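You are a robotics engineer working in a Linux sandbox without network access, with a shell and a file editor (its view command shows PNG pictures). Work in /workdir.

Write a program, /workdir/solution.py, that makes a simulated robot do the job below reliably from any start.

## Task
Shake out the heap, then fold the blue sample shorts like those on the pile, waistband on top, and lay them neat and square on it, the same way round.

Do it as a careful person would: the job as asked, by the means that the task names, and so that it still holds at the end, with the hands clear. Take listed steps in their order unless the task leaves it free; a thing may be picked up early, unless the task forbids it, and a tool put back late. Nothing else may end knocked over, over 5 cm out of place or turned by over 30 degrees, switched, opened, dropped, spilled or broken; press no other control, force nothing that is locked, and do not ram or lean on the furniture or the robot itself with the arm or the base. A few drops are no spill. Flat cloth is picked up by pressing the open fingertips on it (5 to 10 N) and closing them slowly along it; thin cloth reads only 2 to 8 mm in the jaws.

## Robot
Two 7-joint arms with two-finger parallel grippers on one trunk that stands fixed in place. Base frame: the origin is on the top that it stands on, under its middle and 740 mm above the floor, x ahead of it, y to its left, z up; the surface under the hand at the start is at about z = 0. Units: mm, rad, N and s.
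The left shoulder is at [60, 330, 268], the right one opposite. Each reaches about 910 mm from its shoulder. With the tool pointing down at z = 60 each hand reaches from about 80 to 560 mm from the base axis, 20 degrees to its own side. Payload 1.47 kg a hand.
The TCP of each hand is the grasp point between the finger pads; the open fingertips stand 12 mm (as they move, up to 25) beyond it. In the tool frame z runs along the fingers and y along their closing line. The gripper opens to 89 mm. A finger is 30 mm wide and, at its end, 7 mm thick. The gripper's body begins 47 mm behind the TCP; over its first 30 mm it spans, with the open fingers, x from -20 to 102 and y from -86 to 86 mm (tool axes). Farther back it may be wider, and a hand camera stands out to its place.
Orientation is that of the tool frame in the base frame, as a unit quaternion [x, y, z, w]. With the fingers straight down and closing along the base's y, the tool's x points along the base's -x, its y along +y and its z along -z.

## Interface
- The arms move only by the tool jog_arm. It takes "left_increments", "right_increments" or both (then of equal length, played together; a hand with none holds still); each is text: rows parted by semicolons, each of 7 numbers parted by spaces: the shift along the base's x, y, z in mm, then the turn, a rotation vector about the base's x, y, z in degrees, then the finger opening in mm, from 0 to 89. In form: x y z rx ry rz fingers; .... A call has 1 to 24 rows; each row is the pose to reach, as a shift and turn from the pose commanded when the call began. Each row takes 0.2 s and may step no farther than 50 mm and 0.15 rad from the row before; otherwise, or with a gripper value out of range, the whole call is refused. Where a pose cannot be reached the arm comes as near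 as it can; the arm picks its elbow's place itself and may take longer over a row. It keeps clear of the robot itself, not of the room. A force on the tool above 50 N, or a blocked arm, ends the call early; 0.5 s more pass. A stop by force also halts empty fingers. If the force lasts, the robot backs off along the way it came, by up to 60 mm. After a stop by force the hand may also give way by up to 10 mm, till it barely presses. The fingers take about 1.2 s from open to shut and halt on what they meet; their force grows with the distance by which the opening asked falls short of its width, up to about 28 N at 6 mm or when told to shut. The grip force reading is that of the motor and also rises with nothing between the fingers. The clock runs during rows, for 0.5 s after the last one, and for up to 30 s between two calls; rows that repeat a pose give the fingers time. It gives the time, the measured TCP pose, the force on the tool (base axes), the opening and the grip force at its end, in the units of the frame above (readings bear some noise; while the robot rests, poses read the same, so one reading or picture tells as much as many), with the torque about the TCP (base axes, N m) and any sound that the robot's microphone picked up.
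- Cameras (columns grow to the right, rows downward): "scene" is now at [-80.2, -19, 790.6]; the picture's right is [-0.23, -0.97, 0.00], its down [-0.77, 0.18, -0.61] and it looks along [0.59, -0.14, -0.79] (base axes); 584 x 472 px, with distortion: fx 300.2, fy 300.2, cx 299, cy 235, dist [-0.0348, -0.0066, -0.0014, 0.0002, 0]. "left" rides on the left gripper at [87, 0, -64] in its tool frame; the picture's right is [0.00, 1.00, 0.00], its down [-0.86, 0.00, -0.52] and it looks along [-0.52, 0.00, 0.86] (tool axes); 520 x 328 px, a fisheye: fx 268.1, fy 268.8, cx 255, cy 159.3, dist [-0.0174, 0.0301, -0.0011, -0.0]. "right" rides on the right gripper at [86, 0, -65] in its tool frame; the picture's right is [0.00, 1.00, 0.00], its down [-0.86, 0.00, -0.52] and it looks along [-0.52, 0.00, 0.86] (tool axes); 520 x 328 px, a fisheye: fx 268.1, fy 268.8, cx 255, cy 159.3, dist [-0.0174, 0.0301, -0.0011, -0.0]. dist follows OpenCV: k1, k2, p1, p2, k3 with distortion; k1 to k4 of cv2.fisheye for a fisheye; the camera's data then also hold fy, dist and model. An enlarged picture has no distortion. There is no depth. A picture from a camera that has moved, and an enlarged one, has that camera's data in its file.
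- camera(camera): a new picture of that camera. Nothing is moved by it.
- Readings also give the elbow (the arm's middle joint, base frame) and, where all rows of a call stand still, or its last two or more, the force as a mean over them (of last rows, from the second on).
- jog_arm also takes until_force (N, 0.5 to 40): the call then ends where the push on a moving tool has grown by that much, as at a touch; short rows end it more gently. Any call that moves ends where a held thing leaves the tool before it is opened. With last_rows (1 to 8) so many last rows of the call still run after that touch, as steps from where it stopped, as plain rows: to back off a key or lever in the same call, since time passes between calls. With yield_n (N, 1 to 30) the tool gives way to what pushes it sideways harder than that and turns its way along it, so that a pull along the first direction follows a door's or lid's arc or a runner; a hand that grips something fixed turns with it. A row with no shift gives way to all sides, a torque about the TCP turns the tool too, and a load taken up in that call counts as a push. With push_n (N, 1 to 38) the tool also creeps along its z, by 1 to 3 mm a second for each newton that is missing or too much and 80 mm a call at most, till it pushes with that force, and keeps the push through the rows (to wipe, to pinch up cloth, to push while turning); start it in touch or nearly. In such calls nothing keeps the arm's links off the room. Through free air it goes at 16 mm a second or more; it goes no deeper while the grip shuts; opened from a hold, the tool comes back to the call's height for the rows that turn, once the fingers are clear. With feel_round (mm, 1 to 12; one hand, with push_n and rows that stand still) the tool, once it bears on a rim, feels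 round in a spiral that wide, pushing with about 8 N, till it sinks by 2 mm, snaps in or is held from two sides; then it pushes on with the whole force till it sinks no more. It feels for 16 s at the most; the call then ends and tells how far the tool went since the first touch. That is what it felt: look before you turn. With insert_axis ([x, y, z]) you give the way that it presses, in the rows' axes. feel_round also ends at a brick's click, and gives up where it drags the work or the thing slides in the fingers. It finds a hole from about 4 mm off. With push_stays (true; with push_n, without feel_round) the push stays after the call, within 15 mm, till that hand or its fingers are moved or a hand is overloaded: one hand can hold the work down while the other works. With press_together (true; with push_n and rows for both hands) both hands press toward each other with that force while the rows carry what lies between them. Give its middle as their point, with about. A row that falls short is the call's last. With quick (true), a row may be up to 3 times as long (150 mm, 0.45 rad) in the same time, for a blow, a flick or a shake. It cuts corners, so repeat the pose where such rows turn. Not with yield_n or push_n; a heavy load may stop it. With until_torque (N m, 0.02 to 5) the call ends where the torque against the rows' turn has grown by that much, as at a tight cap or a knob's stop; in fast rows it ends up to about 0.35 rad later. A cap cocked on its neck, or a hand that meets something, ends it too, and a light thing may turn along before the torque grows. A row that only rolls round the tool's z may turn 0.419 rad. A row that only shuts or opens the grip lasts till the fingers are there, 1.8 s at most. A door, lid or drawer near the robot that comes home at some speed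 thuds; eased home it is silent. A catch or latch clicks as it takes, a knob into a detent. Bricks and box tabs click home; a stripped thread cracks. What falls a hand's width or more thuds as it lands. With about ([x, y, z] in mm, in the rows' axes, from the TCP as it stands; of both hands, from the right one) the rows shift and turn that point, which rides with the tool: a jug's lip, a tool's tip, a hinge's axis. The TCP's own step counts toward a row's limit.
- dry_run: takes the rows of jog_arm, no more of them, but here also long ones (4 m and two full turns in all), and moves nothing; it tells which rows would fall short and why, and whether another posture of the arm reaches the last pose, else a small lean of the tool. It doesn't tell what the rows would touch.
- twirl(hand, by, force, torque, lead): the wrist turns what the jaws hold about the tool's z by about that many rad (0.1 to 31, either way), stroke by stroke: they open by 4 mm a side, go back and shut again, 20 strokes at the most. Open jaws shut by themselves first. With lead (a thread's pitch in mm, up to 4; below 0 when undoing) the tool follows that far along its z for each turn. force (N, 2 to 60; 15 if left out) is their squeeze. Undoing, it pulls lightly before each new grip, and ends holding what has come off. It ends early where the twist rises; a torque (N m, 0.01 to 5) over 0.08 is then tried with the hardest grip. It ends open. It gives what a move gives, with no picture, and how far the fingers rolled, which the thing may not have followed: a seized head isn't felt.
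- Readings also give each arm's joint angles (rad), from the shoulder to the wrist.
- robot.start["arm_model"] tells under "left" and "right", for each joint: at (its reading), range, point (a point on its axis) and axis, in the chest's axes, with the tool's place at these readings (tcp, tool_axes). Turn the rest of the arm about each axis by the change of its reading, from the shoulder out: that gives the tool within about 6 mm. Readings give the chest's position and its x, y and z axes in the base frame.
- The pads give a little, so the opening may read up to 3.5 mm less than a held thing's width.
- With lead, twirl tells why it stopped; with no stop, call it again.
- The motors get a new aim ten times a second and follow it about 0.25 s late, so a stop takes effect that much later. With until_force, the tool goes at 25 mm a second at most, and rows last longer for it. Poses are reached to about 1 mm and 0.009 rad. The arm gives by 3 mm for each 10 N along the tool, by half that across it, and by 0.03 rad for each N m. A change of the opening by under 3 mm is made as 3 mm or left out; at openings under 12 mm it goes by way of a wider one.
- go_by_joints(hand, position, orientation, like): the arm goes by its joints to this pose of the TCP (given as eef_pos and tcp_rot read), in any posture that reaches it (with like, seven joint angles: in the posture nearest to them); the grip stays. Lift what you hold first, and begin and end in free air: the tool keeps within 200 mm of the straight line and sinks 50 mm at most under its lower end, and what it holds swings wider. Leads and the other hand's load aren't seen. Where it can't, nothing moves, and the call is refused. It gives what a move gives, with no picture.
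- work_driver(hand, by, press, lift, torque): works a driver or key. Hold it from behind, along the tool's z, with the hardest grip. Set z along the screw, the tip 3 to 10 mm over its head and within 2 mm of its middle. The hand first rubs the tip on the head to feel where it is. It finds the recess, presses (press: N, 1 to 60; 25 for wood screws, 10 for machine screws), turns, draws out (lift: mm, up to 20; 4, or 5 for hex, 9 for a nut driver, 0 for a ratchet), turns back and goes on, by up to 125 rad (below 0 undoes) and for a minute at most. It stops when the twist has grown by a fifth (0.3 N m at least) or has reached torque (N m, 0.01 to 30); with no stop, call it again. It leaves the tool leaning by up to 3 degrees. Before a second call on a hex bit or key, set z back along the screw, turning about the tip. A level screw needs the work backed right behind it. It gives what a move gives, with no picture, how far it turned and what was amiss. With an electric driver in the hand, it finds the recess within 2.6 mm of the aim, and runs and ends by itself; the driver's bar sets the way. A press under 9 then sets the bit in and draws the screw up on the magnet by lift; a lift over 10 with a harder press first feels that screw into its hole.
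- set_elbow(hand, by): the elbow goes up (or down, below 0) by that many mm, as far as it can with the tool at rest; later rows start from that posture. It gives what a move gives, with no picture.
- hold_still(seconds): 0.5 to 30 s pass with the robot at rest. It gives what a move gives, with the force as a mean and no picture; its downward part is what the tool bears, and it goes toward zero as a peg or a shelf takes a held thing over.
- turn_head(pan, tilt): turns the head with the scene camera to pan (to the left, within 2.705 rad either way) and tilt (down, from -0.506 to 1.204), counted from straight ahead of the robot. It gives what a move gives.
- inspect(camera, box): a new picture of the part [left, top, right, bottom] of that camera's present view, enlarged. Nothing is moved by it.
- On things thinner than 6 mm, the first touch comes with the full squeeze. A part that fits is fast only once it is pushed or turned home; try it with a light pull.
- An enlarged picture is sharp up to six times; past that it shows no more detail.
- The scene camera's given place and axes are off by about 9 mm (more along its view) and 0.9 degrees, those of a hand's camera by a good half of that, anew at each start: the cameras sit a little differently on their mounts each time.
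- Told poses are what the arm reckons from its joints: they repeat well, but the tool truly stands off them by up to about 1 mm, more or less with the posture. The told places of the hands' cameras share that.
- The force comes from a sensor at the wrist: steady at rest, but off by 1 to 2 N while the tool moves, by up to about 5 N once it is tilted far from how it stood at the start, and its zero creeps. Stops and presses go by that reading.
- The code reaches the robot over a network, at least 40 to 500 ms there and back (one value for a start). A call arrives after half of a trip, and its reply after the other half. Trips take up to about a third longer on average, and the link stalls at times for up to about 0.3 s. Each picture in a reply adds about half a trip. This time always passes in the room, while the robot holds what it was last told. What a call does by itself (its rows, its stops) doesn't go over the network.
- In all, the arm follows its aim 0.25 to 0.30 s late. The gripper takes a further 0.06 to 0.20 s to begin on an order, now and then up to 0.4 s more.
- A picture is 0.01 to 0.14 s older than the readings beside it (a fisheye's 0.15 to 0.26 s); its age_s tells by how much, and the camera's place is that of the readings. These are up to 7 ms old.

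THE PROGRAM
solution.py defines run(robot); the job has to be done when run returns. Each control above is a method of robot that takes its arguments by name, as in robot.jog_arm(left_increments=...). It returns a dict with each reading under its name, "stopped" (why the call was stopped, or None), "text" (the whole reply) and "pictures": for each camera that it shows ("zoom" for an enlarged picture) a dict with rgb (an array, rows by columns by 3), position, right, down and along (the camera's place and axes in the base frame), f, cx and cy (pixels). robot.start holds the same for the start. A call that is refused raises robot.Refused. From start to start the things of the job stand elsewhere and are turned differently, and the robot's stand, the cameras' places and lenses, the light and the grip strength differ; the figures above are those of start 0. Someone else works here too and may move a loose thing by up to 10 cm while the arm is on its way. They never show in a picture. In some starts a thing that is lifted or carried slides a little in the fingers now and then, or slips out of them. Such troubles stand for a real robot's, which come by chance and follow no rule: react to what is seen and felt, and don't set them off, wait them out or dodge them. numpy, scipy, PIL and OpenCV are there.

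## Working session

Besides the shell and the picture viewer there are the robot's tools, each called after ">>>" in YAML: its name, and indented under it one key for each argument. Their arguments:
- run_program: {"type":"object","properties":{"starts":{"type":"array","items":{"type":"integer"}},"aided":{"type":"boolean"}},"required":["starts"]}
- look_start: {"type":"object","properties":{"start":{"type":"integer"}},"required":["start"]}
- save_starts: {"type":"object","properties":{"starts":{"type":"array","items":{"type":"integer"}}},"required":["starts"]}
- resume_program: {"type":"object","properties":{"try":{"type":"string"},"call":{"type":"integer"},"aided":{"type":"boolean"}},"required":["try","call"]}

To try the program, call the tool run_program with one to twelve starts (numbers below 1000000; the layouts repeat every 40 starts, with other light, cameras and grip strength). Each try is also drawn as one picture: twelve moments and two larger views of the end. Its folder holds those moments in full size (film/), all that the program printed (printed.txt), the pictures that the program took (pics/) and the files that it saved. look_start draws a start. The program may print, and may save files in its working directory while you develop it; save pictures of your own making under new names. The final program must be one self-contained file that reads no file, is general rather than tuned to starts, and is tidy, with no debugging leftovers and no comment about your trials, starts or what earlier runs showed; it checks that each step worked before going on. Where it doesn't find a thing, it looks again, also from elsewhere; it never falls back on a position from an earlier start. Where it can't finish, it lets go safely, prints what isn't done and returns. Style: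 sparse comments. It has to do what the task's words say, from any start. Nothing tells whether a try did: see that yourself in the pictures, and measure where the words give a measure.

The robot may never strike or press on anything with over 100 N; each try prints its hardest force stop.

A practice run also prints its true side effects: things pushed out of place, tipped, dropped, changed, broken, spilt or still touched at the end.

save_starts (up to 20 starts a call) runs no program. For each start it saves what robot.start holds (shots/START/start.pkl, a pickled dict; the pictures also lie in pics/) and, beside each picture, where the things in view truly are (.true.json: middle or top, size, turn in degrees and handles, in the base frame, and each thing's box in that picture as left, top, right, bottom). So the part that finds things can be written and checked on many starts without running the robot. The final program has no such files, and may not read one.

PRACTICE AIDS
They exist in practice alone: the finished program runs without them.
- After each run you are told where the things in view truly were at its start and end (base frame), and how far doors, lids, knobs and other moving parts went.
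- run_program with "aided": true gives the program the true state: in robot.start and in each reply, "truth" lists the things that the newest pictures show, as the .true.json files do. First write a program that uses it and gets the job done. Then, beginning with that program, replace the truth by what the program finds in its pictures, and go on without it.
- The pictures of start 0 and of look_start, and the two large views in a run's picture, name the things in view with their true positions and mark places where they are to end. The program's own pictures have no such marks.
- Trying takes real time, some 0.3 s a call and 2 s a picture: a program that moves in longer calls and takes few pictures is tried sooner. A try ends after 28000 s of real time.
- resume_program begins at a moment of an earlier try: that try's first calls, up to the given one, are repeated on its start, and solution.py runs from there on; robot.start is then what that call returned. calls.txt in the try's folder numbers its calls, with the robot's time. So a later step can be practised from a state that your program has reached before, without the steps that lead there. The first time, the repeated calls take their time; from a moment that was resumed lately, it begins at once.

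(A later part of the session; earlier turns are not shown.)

```bash
cd /workdir && cat src/a_geom.py src/b_vision.py
```

```text
"""Shake out the blue shorts, fold them like those on the pile and lay them on it."""
from functools import partial
from itertools import permutations, product, takewhile

import cv2
import numpy as np
from scipy.ndimage import map_coordinates, maximum_filter1d, minimum_filter1d
from scipy.optimize import least_squares, minimize
from scipy.spatial.transform import Rotation as Rot

HANDS = ('left', 'right')
SIDES = (('left', 1), ('right', -1))
OTHER = {'left': 'right', 'right': 'left'}
SHOULDER = {'left': np.array([60., 330., 268.]), 'right': np.array([60., -330., 268.])}
UP = np.array([0., 0., 1.])


class Retry(Exception):
    """A step did not work; the garment has to be taken up again."""


class Missed(Retry):
    """A pinch came up empty; the garment still lies as it did."""


class Stuck(Exception):
    """The job cannot be finished."""


def unit(v):
    v = np.asarray(v, float)
    return v / (np.linalg.norm(v, axis=-1, keepdims=True) + 1e-9)


def at(p, z):
    return np.array([p[0], p[1], z], float)


def gap(p, q):
    return float(np.hypot(p[0] - q[0], p[1] - q[1]))


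def heading(v):
    return float(np.degrees(np.arctan2(v[1], v[0])))


def way(degrees):
    return np.array([np.cos(np.radians(degrees)), np.sin(np.radians(degrees)), 0.])


def wrap(angle, period=360):
    return (angle + period / 2) % period - period / 2


def bearing(hand, p):
    return heading(at(p, 0) - SHOULDER[hand])


class Frame:
    """A level frame on the table."""

    def __init__(self, origin, yaw):
        self.origin, self.yaw = at(origin, 0), float(yaw)
        self.x, self.y = way(yaw), way(yaw + 90)

    def point(self, x, y, z=0.):
        return self.origin + x * self.x + y * self.y + z * UP

    def world(self, xy, z=0.):
        return self.origin + np.asarray(xy, float) @ np.array([self.x, self.y]) + z * UP

    def local(self, p):
        return (np.asarray(p, float)[..., :2] - self.origin[:2]) @ np.array([self.x[:2], self.y[:2]]).T


# ---------------------------------------------------------------- seeing

CELL, FINE = 2.0, 0.8
AXES = ('right', 'down', 'along')
GAZES = ((-0.3, 0.98), (-0.65, 0.95), (0.25, 0.98))
MAP_LOW = np.array([-200., -700.])
MAP_XY = np.stack(np.mgrid[:560, :650], -1) * CELL + MAP_LOW


def project(cam, points):
    d = np.asarray(points, float) - cam['position']
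    x, y, z = (d @ cam[axis] for axis in AXES)
    k = cam.get('dist')
    if cam.get('model') == 'fisheye':
        r = np.hypot(x, y) + 1e-9
        t = np.arctan2(r, z)
        bent = t * np.polyval([*k[3::-1], 1], t * t) / r
        a, b, seen = x * bent, y * bent, t < 1.3
    else:
        a, b = x / np.maximum(z, 1), y / np.maximum(z, 1)
        r2 = a * a + b * b
        seen = (z > 1) & (r2 < 3)
        if k is not None:
            g = 1 + r2 * (k[0] + r2 * (k[1] + r2 * k[4]))
            a, b = (a * g + 2 * k[2] * a * b + k[3] * (r2 + 2 * a * a),
                    b * g + 2 * k[3] * a * b + k[2] * (r2 + 2 * b * b))
    uv = np.stack([cam['f'] * a + cam['cx'], cam.get('fy', cam['f']) * b + cam['cy']], -1)
    return np.where(seen[..., None], uv, -1e4)


def sample(cam, image, points, outside=0.):
    """The image's values at a 2-d array of points in space."""
    uv = project(cam, points).astype(np.float32)
    return cv2.remap(image.astype(np.float32), uv[..., 0], uv[..., 1], cv2.INTER_LINEAR,
                     borderValue=(outside,) * 4)


def from_above(cam, mask, z):
    return sample(cam, mask, np.dstack([MAP_XY, np.full(MAP_XY.shape[:2], z)])) > 0.5


def remounted(cam, fix):
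    """The camera turned by fix[:3] (rad) and shifted by fix[3:]."""
    turn = Rot.from_rotvec(fix[:3])
    axes = {axis: turn.apply(np.array(cam[axis], float)) for axis in AXES}
    return {**cam, **axes, 'position': cam['position'] + fix[3:]}


def chroma(cam):
    rgb = cv2.GaussianBlur(cam['rgb'].astype(np.float32), (0, 0), 1.0) + 3
    return np.log(rgb[..., [0, 2]] / rgb[..., [1]])


def table_colour(cam):
    near = np.stack(np.mgrid[-50:400:5, -250:200:5, 0:1], -1)[:, :, 0]
    values = sample(cam, chroma(cam), near, np.nan).reshape(-1, 2)
    values = values[np.isfinite(values).all(1) & (values.sum(1) < -0.08) & (values[:, 0] < 0.03)]
    return np.median(values, 0)


def colours(cam, tint):
    """Masks of blue cloth, bare table and red cloth, told by their hue relative to the table's."""
    red, blue = np.moveaxis(chroma(cam) - tint, -1, 0)
    cool = red < 0.06
    return cool & (blue > 0.115), cool & (blue <= 0.115), (red > 0.45) & (blue > -0.27)


def disc(radius):
    n = 2 * int(round(radius / CELL)) + 1
    return cv2.getStructuringElement(cv2.MORPH_ELLIPSE, (n, n))


def largest(mask):
    mask = cv2.morphologyEx(mask.astype(np.uint8), cv2.MORPH_OPEN, disc(2))
    mask = cv2.morphologyEx(mask, cv2.MORPH_CLOSE, disc(4))
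    count, labels, stats, _ = cv2.connectedComponentsWithStats(mask)
    return labels == 1 + np.argmax(stats[1:, 4]) if count > 1 else mask > 0


def outline(mask):
    """The outer contour, anticlockwise from above, in the base frame."""
    contours, _ = cv2.findContours(mask.astype(np.uint8), cv2.RETR_EXTERNAL, cv2.CHAIN_APPROX_NONE)
    return max(contours, key=cv2.contourArea)[:, 0, ::-1] * CELL + MAP_LOW


def polygon_mask(corners):
    image = np.zeros(MAP_XY.shape[:2], np.uint8)
    cv2.fillPoly(image, [np.round((corners[:, :2] - MAP_LOW) / CELL * 8)[:, ::-1].astype(np.int32)], 1, shift=3)
    return image > 0


def depth_map(mask):
    """Distance to the mask's edge in mm, positive inside."""
    inside, outside = (cv2.distanceTransform(m.astype(np.uint8), cv2.DIST_L2, 5) for m in (mask, ~mask))
    return (inside - outside - np.where(mask, 0.5, -0.5)) * CELL


def lookup(image, points, cell=CELL):
    ij = (np.asarray(points)[..., :2] - MAP_LOW) / cell
    return map_coordinates(image, ij.reshape(-1, 2).T, float, order=1, mode='nearest').reshape(ij.shape[:-1])


def finger_offset(cam, position, rotation, width):
    """How far, in pixels, the dark fingertips lie from where the camera's data put them."""
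    def fingers(back, grow):
        image = np.zeros(cam['rgb'].shape[:2], np.uint8)
        for side in (-1, 1):
            box = [(x, side * y, z) for x in (-15 - grow, 15 + grow) for z in (back, 12 + grow)
                   for y in (width / 2 - grow, width / 2 + 7 + grow)]
            uv = project(cam, position + rotation.apply(box))
            cv2.fillConvexPoly(image, cv2.convexHull((uv * 16).astype(np.int32)), 1, shift=4)
        return image > 0

    inside = fingers(-8, 0)
    around = fingers(0, 4) & ~fingers(-30, 0)
    if not inside.any() or not around.any():
        return None
    kernel = (around / around.sum() - inside / inside.sum()).astype(np.float32)
    rows, cols = np.nonzero(kernel)
    top, left = rows.min(), cols.min()
    grey = cv2.GaussianBlur(cam['rgb'].max(-1).astype(np.float32), (0, 0), 1)
    light = np.clip(grey / np.percentile(grey, 2), 1.5, 3)
    score = cv2.matchTemplate(light, kernel[top:rows.max() + 1, left:cols.max() + 1], cv2.TM_CCORR)
    row, col = np.unravel_index(np.argmax(score), score.shape)
    return np.array([col - left, row - top], float) if score[row, col] > 0.6 else None


def mount_error(sightings):
    """The turn and shift of the head camera that best explain where known points were seen."""
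    def misfit(fix):
        errors = [(project(remounted(cam, fix), p) - uv) * np.linalg.norm(p - cam['position']) / cam['f']
                  for cam, p, uv in sightings]
        return np.concatenate([*errors, fix[:3] / 0.016, fix[3:] / 9])

    fix = np.zeros(6)
    for loss in ('soft_l1', 'cauchy'):
        fix = least_squares(misfit, fix, loss=loss, f_scale=2, x_scale=[0.01] * 3 + [10] * 3).x
    return fix


class Table(Frame):
    """Origin at the far right corner, x along the far edge, y toward the wall behind."""

    def __init__(self, top):
        edge = outline(top)

        def fit(yaw):
            xy = Frame((0, 0), yaw).local(edge)
            low = np.percentile(xy, 3, axis=0)
            return (np.abs(xy - low) < 3).sum(), yaw, low

        _, yaw, low = max(map(fit, np.arange(60, 165, 0.5)), key=lambda found: found[0])
        super().__init__(Frame((0, 0), yaw).world(low), yaw)
        self.wall = self.local(edge)[:, 1].max()


# Outline of folded shorts seen from above: x toward the side seams, y toward the waistband.
FOLDED = np.array([(-124, -109), (97, -109), (113, -82), (124, 46), (108, 48), (108, 57), (41, 59),
                   (28, 81), (28, 113), (-127, 113)], float)

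# Outlines of the shorts halved and open: x from the waistband down the legs, y from the centre seam.
HALF = np.array([(0, 0), (0, 150), (222, 219), (375, 255), (400, 55), (240, 0)], float)
WHOLE = np.vstack([HALF[1:], HALF[-2:0:-1] * [1, -1]])
OPEN_AREA = 147000.


def along_polygon(corners, step=6):
    ends = np.roll(corners, -1, 0)
    return np.concatenate([np.linspace(a, b, max(1, int(gap(a, b) / step)), endpoint=False)
                           for a, b in zip(corners, ends)])


def fit_outline(mask, corners, frames, hidden=None):
    """The frame, near the best of those given, in which the mask matches the polygon, and the misfit in mm."""
    depth = np.minimum(np.abs(depth_map(mask)), 25)
    if hidden is not None:
        depth[depth_map(hidden) > -8] = 6
    edge = along_polygon(corners)

    def misfit(pose):
        return float(lookup(depth, Frame(pose[:2], pose[2]).world(edge)).mean())

    pose = min((np.array([*f.origin[:2], f.yaw]) for f in frames), key=misfit)
    best = minimize(misfit, pose, method='Nelder-Mead',
                    options={'initial_simplex': np.vstack([pose, pose + np.diag([8, 8, 4])])})
    return Frame(best.x[:2], best.x[2]), best.fun


def frames_over(mask, corners, yaws):
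    """Frames that put the polygon's middle on that of the mask."""
    middle, own = MAP_XY[mask].mean(0), MAP_XY[polygon_mask(corners)].mean(0)
    return [Frame(middle - Frame((0, 0), yaw).world(own)[:2], yaw) for yaw in yaws]


class Stitches:
    """The cloth's surface at FINE mm a pixel, for finding the thin dark lines of its seams."""

    def __init__(self, tiles, surface, mask):
        low, high = np.argwhere(mask).min(0), np.argwhere(mask).max(0) + 1

        def refined(image):
            part = image[low[0]:high[0], low[1]:high[1]].astype(np.float32)
            return cv2.resize(part, None, fx=CELL / FINE, fy=CELL / FINE)

        points, self.inside = refined(surface), refined(depth_map(mask) > 3)
        self.corner = MAP_LOW + low * CELL - (CELL - FINE) / 2
        self.grey, best = np.zeros((2, *self.inside.shape), np.float32)
        for cam in tiles:
            grey = np.log(cam['rgb'].sum(-1, dtype=np.float32) + 10)
            value = sample(cam, grey - cv2.GaussianBlur(grey, (0, 0), 12), points)
            uv = project(cam, points)
            border = np.minimum(uv, grey.shape[::-1] - uv).min(-1)
            self.grey, best = np.where(border > best, value, self.grey), np.maximum(border, best)

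    def lines(self, frame, low, size):
        """Over a rectangle of the frame: how dark the lines along its y are, and how steep the shading across them."""
        offset = (frame.point(*low)[:2] - self.corner) / FINE
        warp = np.column_stack([frame.y[:2], frame.x[:2], offset])[::-1]
        grey, inside = (cv2.warpAffine(image, warp, (int(size[1] / FINE), int(size[0] / FINE)),
                                       flags=cv2.INTER_LINEAR | cv2.WARP_INVERSE_MAP)
                        for image in (self.grey, self.inside))
        grey = cv2.GaussianBlur(grey, (0, 0), sigmaX=6 / FINE, sigmaY=1)
        before, after = np.roll(grey, 3, 0), np.roll(grey, -3, 0)
        return np.clip(np.minimum(before, after) - grey, 0, 0.05) * inside, np.abs(after - before)

    def waistband(self):
        """Points of the waistband's edge, told by a single seam beside a double one, and their outward ways."""
        size = np.hypot(*self.grey.shape) * FINE
        middle = self.corner + np.array(self.grey.shape) * FINE / 2
        points, outward = [], []
        for yaw in range(0, 180, 10):
            frame = Frame(middle, yaw)
            dip, slope = (image[:, ::5] for image in self.lines(frame, (-size / 2,) * 2, (size,) * 2))
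            wide = maximum_filter1d(dip, 3, axis=0)
            for scale in np.outer((1, -1), (0.72, 0.86, 1, 1.15)).ravel():
                second, between, single, behind = (round(mm * scale / FINE) for mm in (6, 13.5, 21, -11))
                seams = np.minimum.reduce([dip / 1.5, np.roll(wide, second, 0), 1.3 * np.roll(wide, single, 0)])
                clutter = (0.15 * np.maximum(np.roll(slope, between, 0), np.roll(slope, behind, 0))
                           + 0.5 * np.roll(wide, between, 0))
                found = np.argwhere(seams - clutter > 0.008) * [FINE, 5 * FINE] - size / 2
                points.append(frame.world(found - [34 * scale, 0])[:, :2])
                outward.append(np.tile(-np.sign(scale) * frame.x[:2], (len(found), 1)))
        return np.vstack(points), np.vstack(outward)

    def centre_seam(self, frame):
        """The frame shifted along its y and turned so that its x runs on the centre seam, or None."""
        best = (0.006, None)
        for turn in range(-16, 17, 2):
            across = Frame(frame.origin, frame.yaw + turn + 90)
            dip = self.lines(across, (-50, -150), (100, 100))[0]
            dip = np.minimum(*(half.mean(1) for half in np.array_split(dip, 2, axis=1)))
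            if dip.max() > best[0]:
                best = dip.max(), Frame(across.point(np.argmax(dip) * FINE - 50, 0), frame.yaw + turn)
        log('seam', round(best[0], 4), best[1] and frame.local(best[1].origin))  # DEV
        return best[1]


class Shape:
    """The blue cloth on a surface, which is given as the point in space for each map cell."""

    def __init__(self, mask, surface, tiles):
        self.mask, self.cells, self.edge = mask, MAP_XY[mask], outline(mask)
        self.share = len(self.cells) * CELL ** 2 / OPEN_AREA
        round_ = disc(36).astype(np.float32)
        kernels = (round_, *(round_ * (np.indices(round_.shape) - len(round_) // 2)))
        fill, *pull = (lookup(cv2.filter2D(mask.astype(np.float32), -1, (k / round_.sum()).astype(np.float32)),
                              self.edge) for k in kernels)
        self.fill, self.inward = fill, unit(np.column_stack(pull))
        self.corners = np.nonzero((fill == minimum_filter1d(fill, 31, mode='wrap')) & (fill < 0.43))[0]
        self.stitches = Stitches(tiles, surface, mask)
        self.waist, outward = self.stitches.waistband()
        near = [np.linalg.norm(self.edge[:, None] - self.waist - gape * outward, axis=-1) < 17 for gape in (0, 16)]
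        self.band = ((near[0] | near[1]) & (self.inward @ outward.T < -0.3)).sum(1) >= 7
        self.surface, self.tiles = surface, tiles  # DEV

    def corner(self, near, reach=45):
        """The sharpest place on the outline within reach of a point."""
        distance = np.linalg.norm(self.edge - near[:2], axis=1)
        if distance.min() > reach:
            raise Retry('a corner is not where it should be')
        return self.edge[np.argmin(self.fill + distance / 1000 + (distance > reach))]

    def crossing(self, frame, y):
        """The least x at which the cloth lies on a line of the frame."""
        xs = np.arange(-60., 100.)
        return xs[np.argmax(lookup(self.mask, frame.world(np.column_stack([xs, np.full(len(xs), y)]))) > 0.5)]

    def waistband(self, least=215):
        """The two corners, anticlockwise, between which the outline is the waistband, or None."""
        count, best = len(self.edge), (0, None)
        for first, last in permutations(self.corners, 2):
            stretch = (first + np.arange((last - first) % count)) % count
            length, banded = gap(self.edge[first], self.edge[last]), self.band[stretch].mean()
            if least < length < 335 and len(stretch) * CELL < 1.25 * length and banded > 0.3:
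                score = len(stretch) * (banded - 0.2) + 200 * (0.86 - self.fill[first] - self.fill[last])
                best = max(best, (score, [first, last]), key=lambda found: found[0])
        return best[1] and self.edge[best[1]]

    def inner_hems(self, frame, joint=None):
        """The inner hem corners of the left and the right leg; twice the same point if the legs meet at y = joint."""
        x, y = frame.local(self.edge).T
        notch = np.nonzero((x > 170) & (np.abs(y) < 60))[0]
        if not len(notch):
            raise Retry('the legs do not lie flat')
        crotch = notch[np.argmin(x[notch])]
        walks = ((crotch + side * np.arange(100)) % len(x) for side in (1, -1))
        hems = np.array([walk[np.argmax(x[walk] - side * y[walk])] for walk, side in zip(walks, (1, -1))])
        if self.fill[crotch] > 0.57 and x[hems].min() - x[crotch] > 30:
            return self.edge[hems]
        if joint is None:
            raise Retry('one leg lies over the other')
        hem = notch[np.argmin(np.abs(y[notch] - joint))]
        return self.edge[[hem, hem]]


class Eye:
    """The head camera, corrected by where it sees the robot's own fingers."""

    def __init__(self, robot):
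        self.robot, self.fix, self.sightings, self.told = robot, np.zeros(6), [], None
        self.turn(*GAZES[0])
        self.tint = table_colour(self.told)

    def turn(self, pan, tilt):
        self.robot.turn_head(pan=pan, tilt=tilt)
        before, self.told = self.told, self.robot.camera(camera='scene')['pictures']['scene']
        if before:
            old, new = (np.array([cam[axis] for axis in AXES]) for cam in (before, self.told))
            self.fix = (self.fix.reshape(2, 3) @ old.T @ new).ravel()

    def whole(self):
        return remounted(self.robot.camera(camera='scene')['pictures']['scene'], self.fix)

    def close_up(self, points, margin=0):
        uv = project(remounted(self.told, self.fix), points)
        size = np.array(self.told['rgb'].shape[1::-1]) - 1
        low = np.clip(uv.min(0) - margin, 0, size - 40)
        high = np.clip(uv.max(0) + margin, low + 40, size)
        reply = self.robot.inspect(camera='scene', box=[int(v) for v in (*low, *high)])
        log_truth(reply)  # DEV
        return remounted(reply['pictures']['zoom'], self.fix)

    def tiles(self, points, zoom=4.5):
        """Close-ups that between them show the points."""
        cam = remounted(self.told, self.fix)
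        uv = project(cam, points)
        low, size = uv.min(0), np.ptp(uv, axis=0) + 1
        counts = np.ceil(size * zoom / cam['rgb'].shape[1::-1])
        tile = ((uv - low) / size * counts).astype(int)
        return [self.close_up(points[(tile == t).all(1)], 5) for t in np.unique(tile, axis=0)]

    def shape(self, surface, allowed, thickness=0):
        """The blue cloth within the allowed part of the map, or None."""
        cam = self.close_up(surface[::10, ::10][allowed[::10, ::10]])
        blue = colours(cam, self.tint)[0]
        for lift in {-thickness / 2, thickness / 2}:
            allowed = allowed & (sample(cam, blue, surface + lift * UP) > 0.5)
        mask = largest(allowed)
        if mask.sum() * CELL ** 2 < 0.06 * OPEN_AREA:
            return None
        Shape.cam = cam  # DEV
        return Shape(mask, surface, self.tiles(surface[mask][::20]))

    def sight_fingers(self, position, rotation, width):
        across, down = self.told['right'], self.told['down']
        cam = self.close_up([position - 110 * across - 90 * down, position + 110 * across + 90 * down])
        offset = finger_offset(cam, position, rotation, width)
        if offset is not None:
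            tips = position + rotation.apply([0, 0, 6])
            self.sightings.append((cam, tips, project(cam, tips) + offset))

    def calibrate(self):
        self.fix = mount_error(self.sightings)
```

```bash
cd /workdir && cat src/c_motion.py src/d_room.py
```

```text
# ---------------------------------------------------------------- moving

UPPER_ARM, FOREARM, TOOL, WRIST_OFFSET = 297.7, 351.2, 247., 76.
WRIST_RANGE = (215., 615.)
WALL_CLEARANCE = 142.
EXTRA_LEANS = np.arange(-60, 61, 1.5)
PARKED = {'left': np.array([450., 420., 380.]), 'right': np.array([640., -440., 380.])}
OPEN = 89
MAX_TWIST = 160


def tool_rotation(face, lean):
    """Fingers down with the hand camera toward face, then tipped by the level vector lean (degrees)."""
    upright = Rot.from_matrix(np.column_stack([way(face), way(face - 90), -UP]))
    return Rot.from_rotvec(np.cross(lean, UP), degrees=True) * upright


def easy_face(hand, p, ridge):
    """Of the two faces that pinch up a ridge with this heading, the one that twists the wrist less."""
    return bearing(hand, p) + wrap(ridge - bearing(hand, p), 180)


def line_faces(holds):
    """Faces for the first of these two-handed holds, along the hands' line, that suit all of them."""
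    lines = np.array([heading(hold['left'] - hold['right']) for hold in holds])

    def twist(hand, flip):
        angles = np.unwrap(lines + flip - [bearing(hand, hold[hand]) for hold in holds], period=360)
        return np.abs(angles - angles[0] + wrap(angles[0])).max()

    flips = [(0, 0), (180, 180), (0, 180)] + [(180, 0)] * (gap(*holds[0].values()) > 260)
    best = min(flips, key=lambda pair: max(map(twist, HANDS, pair)))
    log('twists', [round(twist(h, f)) for h, f in zip(HANDS, best)])  # DEV
    return {hand: lines[0] + flip for hand, flip in zip(HANDS, best)}


def level(x, span, z):
    return {hand: (x, side * span / 2, z) for hand, side in SIDES}


def arm_shape(hand, p, leans):
    """The wrist as seen from the shoulder and the place of the raised elbow, for each lean."""
    tilt = np.radians(np.linalg.norm(leans, axis=-1, keepdims=True))
    pointing = np.sin(tilt) * unit(leans) - np.cos(tilt) * UP
    flange = p - TOOL * pointing - SHOULDER[hand]
    wrist = flange - WRIST_OFFSET * unit(np.cross(pointing, np.cross(UP, flange)))
    length = np.linalg.norm(wrist, axis=-1, keepdims=True)
    bend = np.clip((UPPER_ARM ** 2 + length ** 2 - FOREARM ** 2) / (2 * UPPER_ARM * length), -1, 1)
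    rise = np.arcsin(wrist[..., 2:] / length) + np.arccos(bend)
    elbow = np.cos(rise) * unit(wrist * [1, 1, 0]) + np.sin(rise) * UP
    return wrist, SHOULDER[hand] + UPPER_ARM * elbow


class Arms:
    """Both hands, moved through waypoints (position, face, lean, opening); None keeps a value."""

    def __init__(self, robot):
        self.robot, self.last, self.table = robot, robot.start, None
        self.opening = {hand: OPEN for hand in HANDS}

    def position(self, hand):
        return np.array(self.last[hand + '_eef_pos'], float)

    def rotation(self, hand):
        return Rot.from_quat(self.last[hand + '_tcp_rot'])

    def force(self, hand):
        return np.array(self.last[hand + '_contact_force'], float)

    def width(self, hand):
        return self.last[hand + '_width']

    def stance(self, hand):
        x, _, z = self.rotation(hand).as_matrix().T
        lean = unit(at(z, 0)) * np.degrees(np.arccos(np.clip(-z[2], -1, 1)))
        return heading(Rot.from_rotvec(np.cross(UP, lean), degrees=True).apply(x)), lean

    def leans(self, hand, p, lean=0., along=None):
        """Leans round the wished one, and by how many mm each overstretches the arm or nears the wall."""
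        p = np.asarray(p, float)[..., None, :]
        out = unit((p - SHOULDER[hand]) * [1, 1, 0])
        leans = lean + EXTRA_LEANS[:, None] * (out if along is None else way(along))
        wrist, elbow = arm_shape(hand, p, leans)
        length = np.linalg.norm(wrist, axis=-1)
        excess = (np.abs(length - np.clip(length, *WRIST_RANGE)) + np.maximum(0, 130 - (wrist * out).sum(-1))
                  + np.maximum(0, WALL_CLEARANCE - self.clearance(elbow)) / 2)
        return leans, excess + np.maximum(0, np.linalg.norm(leans, axis=-1) - 55) * 10

    def clearance(self, elbow):
        return self.table.wall - self.table.local(elbow)[..., 1] if self.table else np.inf

    def fit_lean(self, hand, p, lean=0., along=None):
        leans, excess = self.leans(hand, p, lean, along)
        return leans[np.argmin(excess + 0.2 * np.abs(EXTRA_LEANS))]

    def strain(self, hand, p):
        """The lean in degrees that places need, with a surcharge next to the robot's own parts."""
        parts = ((SHOULDER[hand], 190 - p[..., 2] / 15), (SHOULDER[OTHER[hand]], 280), (np.zeros(3), 190))
        near = sum(np.maximum(0, room - np.linalg.norm((p - part)[..., :2], axis=-1)) for part, room in parts)
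        near += np.maximum(0, 160 - p[..., 0])
        return near + np.min(6 * self.leans(hand, p)[1] + np.abs(EXTRA_LEANS), axis=-1)

    def jog(self, paths, **options):
        """Plays rows (position, rotation, opening); False if the arms did not get through them."""
        for first in range(0, len(next(iter(paths.values()))), 24):
            rows = {}
            for hand, path in paths.items():
                origin, back = self.position(hand), self.rotation(hand).inv()
                part = path[first:first + 24]
                rows[hand + '_increments'] = ';'.join(
                    ' '.join(f'{v:.2f}' for v in (*(p - origin), *(q * back).as_rotvec(degrees=True), w))
                    for p, q, w in part)
                self.opening[hand] = part[-1][2]
            self.last = self.robot.jog_arm(**rows, **options)
            log_jog(self, {h: path[first:first + 24][-1] for h, path in paths.items()})  # DEV
            if self.last['stopped'] or 'out of reach' in self.last['text']:
                return False
        return True

    def move(self, routes, step=45, hold=0, **options):
        """Moves the hands together, each through its list of waypoints, by step mm a row."""
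        quick = step > 48
        now = {h: (self.position(h), *self.stance(h), self.opening[h]) for h in routes}
        paths = {h: [(now[h][0], self.rotation(h), now[h][3])] for h in routes}
        least = {h: min(WALL_CLEARANCE - 24, self.clearance(arm_shape(h, now[h][0], now[h][2])[1]) - 5) for h in routes}
        for leg in zip(*routes.values()):
            goal = {}
            for h, waypoint in zip(routes, leg):
                p, face, lean, w = (old if new is None else new for old, new in zip(now[h], waypoint))
                out = bearing(h, now[h][0])
                now[h] = (now[h][0], out + wrap(now[h][1] - out), *now[h][2:])
                out += wrap(bearing(h, p) - out)
                goal[h] = (np.array(p, float), out + wrap(face - out), self.fit_lean(h, p, lean), w)
            count = 1 + int(max(max(np.linalg.norm(goal[h][0] - now[h][0]) / step, abs(goal[h][1] - now[h][1]) / 44)
                                for h in routes) - 0.01)
            for t in np.arange(1, count + 1) / count:
                steps = {}
                for h in routes:
                    p, face, lean = (a + (b - a) * t for a, b in zip(now[h][:3], goal[h][:3]))
                    lean = self.fit_lean(h, p, lean)
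                    if self.clearance(arm_shape(h, p, lean)[1]) < least[h]:
                        raise Retry('an elbow would come too near the wall')
                    turned = tool_rotation(face, lean)
                    steps[h] = p - paths[h][-1][0], (turned * paths[h][-1][1].inv()).as_rotvec()
                parts = 1 + int(max(np.linalg.norm(turn) for _, turn in steps.values()) / (0.4 if quick else 0.135))
                for h, (shift, turn) in steps.items():
                    p, q, _ = paths[h][-1]
                    paths[h] += [(p + shift * u, Rot.from_rotvec(turn * u) * q, goal[h][3])
                                 for u in np.arange(1, parts + 1) / parts]
            now = goal
        if quick:
            options['quick'] = True
        return self.jog({h: path[1:] + path[-1:] * hold for h, path in paths.items()}, **options)

    def set_opening(self, hands, opening):
        self.jog({h: [(self.position(h), self.rotation(h), opening)] for h in hands})

    def unwind(self, hand, p):
        """Goes by the joints to an upright pose with the elbow on top and the wrist mid-range."""
        out = bearing(hand, p)
        swing = np.radians(out) * (1 if hand == 'right' else -1)
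        self.last = self.robot.go_by_joints(
            hand=hand, position=[float(v) for v in p], like=[swing, 0, 0, 1.7, 0, 1.2, 0],
            orientation=[float(v) for v in tool_rotation(out, np.zeros(3)).as_quat()])

    def park(self, hands=HANDS):
        def go(movers):
            return self.move({h: [(at(self.position(h), max(190, self.position(h)[2])), None, None, None),
                                  (PARKED[h], bearing(h, PARKED[h]), 0, OPEN)] for h in movers}, step=120, hold=1)

        if not go(hands):
            for hand in hands * 2:
                go([hand])
        for hand in hands:
            if abs(self.last[hand + '_joint angles'][2]) > 0.7 and self.position(hand)[2] > 150:
                self.unwind(hand, PARKED[hand])

    def span(self):
        return gap(self.position('left'), self.position('right'))

    def across(self, place, stations, leans=None, **options):
        """Carries with both hands through stations {hand: (x, y, z)}, the grips turning with their line."""
        line = heading(self.position('left') - self.position('right'))
        routes = {hand: [] for hand in HANDS}
        for station, lean in zip(stations, leans or [0] * len(stations)):
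            points = {hand: place.point(*station[hand]) for hand in HANDS}
            turn = wrap(heading(points['left'] - points['right']) - line)
            for hand, p in points.items():
                before, after = bearing(hand, self.position(hand)), bearing(hand, p)
                twist = wrap(self.stance(hand)[0] - before) + turn - wrap(after - before)
                routes[hand].append((p, after + np.clip(twist, -MAX_TWIST, MAX_TWIST), lean, 0))
        return self.carry(routes, **options)

    def lead(self, place, stations, face, **options):
        """Carries with one hand through stations, facing at the place's origin as nearly that way as it can."""
        hand, = stations[0]
        twist = np.clip(wrap(face - bearing(hand, place.origin)), -120, 120)
        points = [place.point(*station[hand]) for station in stations]
        self.carry({hand: [(p, bearing(hand, p) + twist, 0, 0) for p in points]}, **options)

    def come_down(self, spots):
        """Brings each hand's fingertips just over its spot (position, face, opening)."""
        routes = {}
        for hand, (p, face, opening) in spots.items():
            lean = self.fit_lean(hand, p + 30 * UP, along=face)
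            routes[hand] = [(p + z * UP, face, lean, opening) for z in (150, 70, 30 if opening else 38)]
        if not (self.move({hand: route[:2] for hand, route in routes.items()}, step=100, hold=1)
                and self.move({hand: route[2:] for hand, route in routes.items()}, step=20)):
            raise Missed('a hand did not get to the cloth')

    def press(self, openings):
        self.jog({h: [(self.position(h), self.rotation(h), w) for w in rows] for h, rows in openings.items()}, push_n=7)

    def pinch(self, spots):
        """Presses the open fingertips on the cloth and closes them slowly along it."""
        self.come_down(spots)
        widest = max(self.opening[hand] for hand in spots)
        widths = np.array([widest] * 3 + list(np.arange(widest, 15, -7)) + [0] * 3)
        self.press({hand: np.minimum(widths, self.opening[hand]) for hand in spots})
        loose = [hand for hand in spots if self.last[hand + '_grip_force'] < 15 and self.holds(hand)]
        if loose:
            self.press({hand: [self.width(hand) + 7, 0, 0] for hand in loose})
        if not all(map(self.holds, spots)):
            raise Missed('a pinch came up empty')

    def slide(self, hand, p, face, shift):
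        """Presses the shut fingers on the cloth and draws it over the table."""
        self.come_down({hand: (p, face, 0)})
        steps = [0] * 4 + list(np.linspace(0, 1, 2 + int(np.linalg.norm(shift) / 12))) + [1]
        self.jog({hand: [(self.position(hand) + t * shift, self.rotation(hand), 0) for t in steps]}, push_n=5)
        self.park([hand])

    def holds(self, hand):
        return self.opening[hand] == 0 and self.width(hand) > 0.6

    def check_hold(self, hands):
        if not all(map(self.holds, hands)):
            raise Retry('the cloth slipped out of the fingers')

    def carry(self, routes, **options):
        done = self.move(routes, **options)
        self.check_hold(routes)
        if not done and 'until_force' not in options:
            raise Retry('the hands did not get where they should')

    def shut(self):
        return [hand for hand in HANDS if self.opening[hand] == 0]

    def lift(self, z, step=45):
        self.carry({hand: [(at(self.position(hand), z), None, None, 0)] for hand in self.shut()}, step=step)

    def middle(self):
        """The frame under the two hands, with its y toward the left one."""
        left, right = map(self.position, HANDS)
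        return Frame((left + right) / 2, heading(left - right) - 90)

    def shake(self, ease=0):
        """Shakes up and down and to and fro; the hands pump toward each other and end that much closer."""
        hands = self.shut()
        place = self.middle() if len(hands) == 2 else Frame((0, 0), bearing(hands[0], self.position(hands[0])) + 90)
        swings = [(-45, 0.6, -80), (45, 0.15, 0), (-45, 0.6, -80), (45, 0.15, 0), (0, 0.6, -80)] + [(0, 0.5, 0)] * 3
        self.jog({h: [(self.position(h) + place.point(x, -side * y * ease, z) - place.origin, self.rotation(h), 0)
                      for x, y, z in swings] for h, side in SIDES if h in hands}, quick=True)
        self.check_hold(hands)

    def widen(self, extra, **options):
        shift = extra / 2 * self.middle().y
        self.carry({h: [(self.position(h) + side * shift, None, None, 0)] for h, side in SIDES}, step=10, **options)

    def stretch(self, span):
        """Draws the hands apart to the span, or till the cloth is taut."""
        if span > self.span() + 10:
            self.widen(span - self.span(), until_force=5)
            if self.last['stopped']:
                self.widen(-7)

    def let_go(self, hands):
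        self.set_opening(hands, 50)
        self.park(hands)


# ---------------------------------------------------------------- choosing places

PILE_TOP = 38.
LOW = 33            # height of the hands when they put cloth down
BOARD = np.array([(-140, -130), (140, -130), (140, 130), (-140, 130)], float)


def crowding(left, right):
    """A cost for how near the two forearms come, seen from above, with the hands at these places."""
    back, higher = np.array([0, 70, 140, 210, 300, 390]), np.array([0, 0, 0, 0, 30, 30])
    arms = [p[..., None, :] + back[:, None] * unit(SHOULDER[hand][:2] - p)[..., None, :]
            for hand, p in zip(HANDS, (left, right))]
    distance = np.linalg.norm(arms[0][..., None, :] - arms[1][..., None, :, :], axis=-1)
    least = (distance + higher + higher[:, None]).min((-1, -2))
    return np.maximum(0, 175 - least) ** 2 / 30 + np.maximum(0, 130 - least) ** 2


def crowding_parked(hand, points):
    places = {hand: points, OTHER[hand]: PARKED[OTHER[hand]][:2]}
    return crowding(places['left'], places['right'])


def scatter(corners):
    """Points spread evenly over a polygon."""
    return MAP_XY[::18, ::18][polygon_mask(corners)[::18, ::18]]


class Room:
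    """Where on the table there is space, and how hard each hand has to lean to get there."""
    STEP = 40

    def __init__(self, arms, bare, pile):
        self.arms, self.efforts = arms, {}
        xy = arms.table.local(MAP_XY)
        top = (xy > 0).all(-1) & (xy[..., 1] < arms.table.wall)
        self.top = depth_map(top)
        self.view = (self.top > -40) & (MAP_XY[..., 0] > 30) & (np.abs(MAP_XY[..., 1] + 60) < 500)
        self.bare = depth_map(top & self.view & bare & ~polygon_mask(pile.world(BOARD)))
        self.pile = depth_map(polygon_mask(pile.world(FOLDED)))
        self.even = np.maximum(self.bare, self.pile - 10)
        self.ground = PILE_TOP * np.clip(1 + self.pile / 45, 0, 1)

    def effort(self, hand, z, points):
        z = 50 * round(z / 50)
        if (hand, z) not in self.efforts:
            stride = int(self.STEP / CELL)
            grid = MAP_XY[::stride, ::stride]
            self.efforts[hand, z] = self.arms.strain(hand, np.dstack([grid, np.full(grid.shape[:2], z)]))
        return lookup(self.efforts[hand, z], points, self.STEP)

    def on_ground(self, xy, z=0.):
        return at(xy, lookup(self.ground, at(xy, 0)) + z)

    def raised(self, place, station):
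        """The station, higher by the pile's height where a hand is near the pile."""
        return {hand: (x, y, z + PILE_TOP * np.clip(lookup(self.pile, place.point(x, y)) / 30 + 3.3, 0, 1))
                for hand, (x, y, z) in station.items()}

    def off_edges(self, spots, ways):
        """The spots, moved along their ways to where the ground is even, and how far they moved."""
        shift = 12 * np.argmin([self.edge_cost(spots + 12 * k * ways, 30) + 8 * k for k in range(5)], 0)
        return spots + shift[:, None] * ways, shift

    def edge_cost(self, points, margin):
        return np.maximum(0, margin - lookup(self.even, points)) ** 2 / 15 + 15 * (lookup(self.pile, points) > 0)

    def pinch_cost(self, hand, points, margin=30):
        return self.edge_cost(points, margin) + self.effort(hand, 0, points) ** 2 / 15

    def lone_cost(self, hand, points):
        return self.pinch_cost(hand, points) + crowding_parked(hand, points)

    def pair_cost(self, left, right, margin=30):
        return self.pinch_cost('left', left, margin) + self.pinch_cost('right', right, margin) + crowding(left, right)

    def cost(self, origins, yaw, cloth=(), pair=(), grips=(), holds=(), under=()):
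        def spots(xy):
            return origins + Frame((0, 0), yaw).world(xy[:2])[:2]

        total = np.zeros(origins.shape[:-1])
        if len(cloth):
            points = np.array([spots(xy) for xy in cloth])
            overhang = np.clip(0.5 - lookup(self.top, points) / 50, 0, 1).mean(0)
            total += (60 * overhang) ** 2 + (400 * np.maximum(0, overhang - 0.08)) ** 2
            total += 60 * (lookup(self.bare, points) < 0).mean(0)
        for xy in under:
            total += np.maximum(0, 180 - lookup(self.top, spots(xy))) / 3 + 10 * (lookup(self.bare, spots(xy)) < 100)
        if len(pair):
            a, b = map(spots, pair)
            wish = np.minimum(self.pair_cost(a, b, 55), self.pair_cost(b, a, 55))
            total += np.minimum(wish, 12 * np.sqrt(wish))
        if len(grips):
            total += self.pair_cost(*map(spots, grips), 45)
        for station in holds:
            if len(station) == 2:
                total += crowding(*(spots(station[hand]) for hand in HANDS))
            for hand, (*xy, z) in station.items():
                effort = self.effort(hand, z, spots(xy))
                if len(station) == 1:
                    total += crowding_parked(hand, spots(xy))
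                if z <= LOW:
                    total += np.maximum(0, 20 - lookup(self.top, spots(xy))) ** 2 / 5
                total += effort ** 2 / 100 + np.maximum(0, effort - 40) ** 2 / 3
        return total

    def arrange(self, options, near=None):
        """Picks among (tag, yaw, surcharge, needs) the cheapest, and its frame.

        needs lists, in that frame: points of lying cloth; two points to be pinched next, by either hand (pair)
        or by left and right (grips); stations {hand: (x, y, z)} on the way; and points where cloth might drop."""
        origins = np.stack(np.mgrid[130:800:15, -500:150:15], -1).astype(float)
        best = (np.inf,)
        for tag, yaw, surcharge, needs in options:
            total = self.cost(origins, yaw, **needs) + surcharge
            if near:
                total += np.linalg.norm(origins - near, axis=-1) / 20
            if total.min() < best[0]:
                best = total.min(), tag, Frame(origins.reshape(-1, 2)[np.argmin(total)], yaw)
        log('arrange', round(best[0]), str(best[1])[:3], best[2].origin, best[2].yaw)  # DEV
        return best[1:]
```

```bash
cd /workdir && cat src/dev.py build.sh; cat tmp/seq.py; ls runs | tail -40; nproc; free -g
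```

```text
import time as _time
np.set_printoptions(precision=0, suppress=True, linewidth=250)
_T0 = _time.time()
_N = [0]
_TRUTH = [None]
def log(*a):
    with open('log.txt', 'a') as f: print(*a, file=f)
def log_truth(r):
    for t in r.get('truth', []):
        if 'blue' in t['name']:
            _TRUTH[0] = t
            log('   truth', 'open', t.get('lies_open'), 'top', t.get('top_z'), 'corners', np.array(t['own_corners']).astype(int).tolist(), 'neck', t.get('neck'))
def log_jog(a, goals):
    r = a.last
    for h, (p, q, w) in goals.items():
        f, l = a.stance(h)
        log(h[0], 't%.1f' % r['clock'], p, 'err', a.position(h) - p, 'face', round(f), l[:2], 'F', a.force(h), 'w', a.width(h), 'g', r[h + '_grip_force'],
            'q', ' '.join('%.1f' % v for v in r[h + '_joint angles']), 'el%d' % (a.table.local(r[h + '_elbow'])[1] - a.table.wall) if a.table else '', '%ds' % (_time.time() - _T0))
    ex = [l for l in r['text'].split('\n') if not l.startswith(('left_', 'right_', 'chest', 'head', 'clock', 'left joints', 'right joints', 'stops so', 'hardest', 'truth'))]
    if ex: log('   ', str(ex)[:300])
def held(arms):
    t = arms.last.get('truth') or []
    t = [x for x in t if 'blue' in x['name']] or [_TRUTH[0]]
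    if not t[0]: return '??'
    c = np.array(t[0]['own_corners']); out = ''
    for h in HANDS:
        d = np.linalg.norm(c - arms.position(h), axis=1)
        out += 'HHWW'[np.argmin(d)] if d.min() < 60 else '-'
    return out
def to_map(shape, p):
    S = shape.surface[::2, ::2]; d = np.linalg.norm(project(shape.cam, S) - project(shape.cam, np.array(p, float)), axis=-1)
    return MAP_XY[::2, ::2].reshape(-1, 2)[np.argmin(d)]
def snap_shape(shape, name, marks=(), arms=None, lines=()):
    hang = np.ptp(shape.surface[..., 2]) > 200
    S = cv2.resize(shape.surface.astype(np.float32), None, fx=2, fy=2)
    im = sample(shape.cam, shape.cam['rgb'], S)[..., ::-1]
    im = np.clip(im * 150 / max(60, np.percentile(im[im > 0], 80)), 0, 255).astype(np.uint8).copy()
    px = lambda p: (int(p[1] - MAP_LOW[1]), int(p[0] - MAP_LOW[0]))
    for p, b in zip(shape.edge, shape.band): cv2.circle(im, px(p), 2 if b else 0, (0, 255, 0) if b else (255, 255, 255), -1)
    for p in shape.waist: cv2.circle(im, px(p), 1, (0, 160, 0), -1)
    for p in marks: cv2.circle(im, px(p), 7, (0, 255, 255), 2)
    for l in lines: cv2.polylines(im, [np.array([px(p) for p in l])], True, (255, 255, 0), 1)
    t = _TRUTH[0]; text = name + ' area %.2f' % (shape.share)
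    if t:
        for i, p in enumerate(t['own_corners']): cv2.circle(im, px(to_map(shape, p)), 5, (0, 0, 255) if i < 2 else (255, 0, 255), -1)
        text += ' x ' + ' '.join('%d' % ((np.array(p) - shape.surface[0, 0]) @ unit(np.cross(shape.surface[0, 0] - shape.surface[9, 0], shape.surface[0, 0] - shape.surface[0, 9]))) for p in t['own_corners']) if hang else ' open %.2f top %d' % (t['lies_open'], t['top_z'])
    im = (im[60:860, 300:1100][:, ::-1] if hang else im[200:1000, 200:1000][::-1, ::-1]).copy()
    cv2.putText(im, text, (5, 75), 0, 1.2, (0, 255, 255), 3)
    if arms: cv2.putText(im, 'span %d %s w %.1f %.1f' % (arms.span(), held(arms), arms.width('left'), arms.width('right')), (5, 120), 0, 1.2, (0, 255, 255), 3)
    _N[0] += 1
    cv2.imwrite('v%02d_%s.jpg' % (_N[0], name), im)
    import pickle
    enc = lambda c: {**c, 'rgb': cv2.imencode('.png', c['rgb'])[1]}
    pickle.dump({'cam': enc(shape.cam), 'tiles': [enc(c) for c in shape.tiles], 'truth': t, 'surface': shape.surface[::4, ::4].astype(np.float32), 'mask': np.packbits(shape.mask)}, open('v%02d_%s.pkl' % (_N[0], name), 'wb'))

def save_job(job):
    import pickle
    pickle.dump({'fix': job.eye.fix, 'tint': job.eye.tint, 'told': job.eye.told, 'cam': job.cam0}, open('job.pkl', 'wb'))
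def restore(robot, folder, fix=None):
    import pickle, json, glob, os
    job = Job(robot); job.arms.last = robot.hold_still(seconds=0.5); eye = job.eye = Eye.__new__(Eye); eye.robot = robot
    folder = '/workdir/runs/' + folder
    if fix is None:
        d = pickle.load(open(folder + '/job.pkl', 'rb')); eye.fix, eye.tint, eye.told, cam = d['fix'], d['tint'], d['told'], d['cam']
    else:
        def load(p):
            c = {k: (np.array(v) if isinstance(v, list) else v) for k, v in json.load(open(p[:-4] + '.json')).items()}; c['rgb'] = cv2.imread(p)[:, :, ::-1]; return c
        fs = sorted(glob.glob(folder + '/pics/*scene.png')); eye.told = load(fs[1]); eye.tint = table_colour(eye.told)
        eye.fix = np.array([*np.radians(np.array(fix[:3]) / 10), *fix[3:]]); cam = remounted(load(fs[2]), eye.fix)
    eye.whole = lambda: cam; job.survey(); del eye.whole
    job.arms.opening = {h: 0 if job.arms.width(h) < 15 else job.arms.width(h) for h in HANDS}
    return job
def photo(job, name, points=None, margin=40):
    cam = job.eye.close_up(np.array(points), margin) if points is not None else job.eye.whole()
    _N[0] += 1
    cv2.imwrite('v%02d_%s.jpg' % (_N[0], name), cam['rgb'][..., ::-1])
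_CALLS = [0]; _LIMIT = [260]; _STOP = []
class Counted:
    def __init__(self, robot): self._r = robot
    def __getattr__(self, name):
        v = getattr(self._r, name)
        if name in ('start', 'Refused'): return v
        def call(**k):
            _CALLS[0] += 1
            return v(**k)
        return call


def snap_packet(job, shape, name='end'):
    pile = job.pile; g = np.stack(np.mgrid[-190:190:0.6, -190:190:0.6], -1)[::-1, ::-1].transpose(1, 0, 2)
    S = pile.world(g, 53); im = sample(shape.cam, shape.cam['rgb'], S)[::-1, :, ::-1]
    im = np.clip(im * 170 / np.percentile(im, 85), 0, 255).astype(np.uint8).copy()
    px = lambda q: (int((190 - q[0]) / 0.6), int((190 + q[1]) / 0.6))
    cv2.polylines(im, [np.array([px(q) for q in FOLDED])], True, (255, 255, 0), 1)
    for q in pile.local(shape.edge): cv2.circle(im, px(q), 0, (255, 255, 255), -1)
    for q in pile.local(shape.waist)[::3]: cv2.circle(im, px(q), 1, (0, 200, 0), -1)
    xy = pile.local(shape.cells); t = _TRUTH[0]; text = 'box %s %s' % (xy.min(0), xy.max(0))
    log('end', text)
    if t:
        for q in pile.local(t['corners']): cv2.circle(im, px(q), 4, (0, 255, 255), -1)
        for i, q in enumerate(pile.local(t['own_corners'])): cv2.circle(im, px(q), 4, (0, 0, 255) if i < 2 else (255, 0, 255), -1)
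        text += ' top %d' % t['top_z']
        f = lambda k: np.round(np.column_stack([pile.local(t[k]), np.array(t[k])[:, 2]])).astype(int).tolist()
        log('end true corners', f('corners'), 'own', f('own_corners'), 'neck', pile.local(t['neck']), 'top', t['top_z'], 'open', t['lies_open'])
    cv2.putText(im, text, (5, 50), 0, 0.8, (0, 255, 255), 2)
    _N[0] += 1
    cv2.imwrite('v%02d_%s.jpg' % (_N[0], name), im)
    import pickle
    enc = lambda c: {**c, 'rgb': cv2.imencode('.png', c['rgb'])[1]}
    pickle.dump({'cam': enc(shape.cam), 'tiles': [enc(c) for c in shape.tiles], 'truth': t, 'surface': shape.surface[::4, ::4].astype(np.float32), 'mask': np.packbits(shape.mask), 'pile': (pile.origin, pile.yaw)}, open('v%02d_%s.pkl' % (_N[0], name), 'wb'))
def hand_photo(job, hand, name):
    r = job.robot.camera(camera=hand); _N[0] += 1
    cv2.imwrite('v%02d_%s.jpg' % (_N[0], name), r['pictures'][hand]['rgb'][..., ::-1])
def snap_half(job, frame, name='half', shape=None):
    shape = shape or job.lying()
    frame, misfit = fit_outline(shape.mask, HALF, frames_over(shape.mask, HALF, frame.yaw + np.arange(-30, 31, 5)))
    g = np.stack(np.mgrid[-50:450:0.9, -60:320:0.9], -1)
    im = sample(shape.cam, shape.cam['rgb'], frame.world(g, 10))[::-1, ::-1, ::-1]
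    im = np.clip(im * 170 / np.percentile(im, 85), 0, 255).astype(np.uint8).copy()
    px = lambda q: (int((320 - q[1]) / 0.9), int((450 - q[0]) / 0.9))
    cv2.polylines(im, [np.array([px(q) for q in HALF])], True, (255, 255, 0), 1)
    t = _TRUTH[0]; text = 'fit %.1f' % misfit
    if t:
        for i, q in enumerate(frame.local(t['own_corners'])): cv2.circle(im, px(q), 4, (0, 0, 255) if i < 2 else (255, 0, 255), -1)
        text += ' top %d' % t['top_z']
        log('half', text, np.round(np.column_stack([frame.local(t['own_corners']), np.array(t['own_corners'])[:, 2]])).astype(int).tolist())
    cv2.putText(im, text, (5, 45), 0, 0.8, (0, 255, 255), 2)
    _N[0] += 1
    cv2.imwrite('v%02d_%s.jpg' % (_N[0], name), im)
    import pickle
    enc = lambda c: {**c, 'rgb': cv2.imencode('.png', c['rgb'])[1]}
    pickle.dump({'cam': enc(shape.cam), 'tiles': [enc(c) for c in shape.tiles], 'truth': t, 'surface': shape.surface[::4, ::4].astype(np.float32), 'mask': np.packbits(shape.mask), 'frame': (frame.origin, frame.yaw)}, open('v%02d_%s.pkl' % (_N[0], name), 'wb'))
    return shape, frame

def snap_hang(job):
    arms = job.arms; hands = arms.shut()
    if len(hands) == 2: place = arms.middle()
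    else:
        p = arms.position(hands[0]); place = Frame(p, heading(p - job.eye.told['position']))
    depth, y = np.mgrid[-80:620:1., 350:-350:-1.][..., None]
    surface = place.origin + y * place.y + (arms.position(hands[0])[2] - depth) * UP
    cam = job.eye.close_up(surface[::20, ::20].reshape(-1, 3))
    im = sample(cam, cam['rgb'], surface)[..., ::-1]
    im = np.pad(np.clip(im * 150 / max(60, np.percentile(im[im > 0], 60)), 0, 255).astype(np.uint8), ((40, 60), (50, 50), (0, 0)))
    t = _TRUTH[0]; text = held(arms) + (' %d' % arms.span() if len(hands) == 2 else '')
    if t:
        d = arms.position(hands[0])[2] - np.array(t['own_corners'])[:, 2]; text += ' ' + ' '.join('%d' % v for v in d)
    log('HANG', text)
    cv2.putText(im, text, (55, 85), 0, 1.2, (0, 255, 255), 3)
    _N[0] += 1
    cv2.imwrite('v%02d_hang.jpg' % _N[0], im)
#!/bin/bash
# usage: build.sh [extra files...]  (dev build)
cd /workdir; cat src/a_geom.py src/dev.py src/b_vision.py src/c_motion.py src/d_room.py src/e_job.py "$@" > solution.py; python3 -m py_compile solution.py
import cv2,glob,sys,numpy as np
H=int(sys.argv[1]); rows=[]
for r in sys.argv[2:]:
    fs=[f for f in sorted(glob.glob(f'/workdir/runs/{r}/v*.jpg')) if f[-7:-4] in('lie','ang','ist')]
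    top,bot=[],[]
    for f in fs:
        im=cv2.imread(f); im=im[40:740,50:750] if 'lie' in f else im[40:740,50:750]
        im=cv2.resize(im,(H,H),interpolation=cv2.INTER_AREA)
        if 'lie' in f:
            if len(top)>len(bot): bot.append(im*0)
            top.append(im)
        else: bot.append(im)
    for k in (top,bot): rows.append(np.hstack((k+[np.zeros((H,H,3),np.uint8)]*8)[:7]))
cv2.imwrite('/workdir/tmp/a.jpg',np.vstack(rows),[1,90])
026_start0
027_start13
028_start0
029_start11
029_start12
029_start14
029_start22
029_start27
029_start29
029_start3
029_start32
029_start35
029_start4
029_start5
029_start8
030_start0
030_start1
030_start11
030_start12
030_start22
030_start27
030_start3
030_start32
030_start35
030_start4
030_start5
030_start8
031_start0
032_start0
032_start12
032_start14
032_start2
032_start22
032_start29
032_start3
032_start33
032_start35
032_start36
032_start5
032_start9
2
               total        used        free      shared  buff/cache   available
Mem:               3           0           3           0           0           3
Swap:              0           0           0
```

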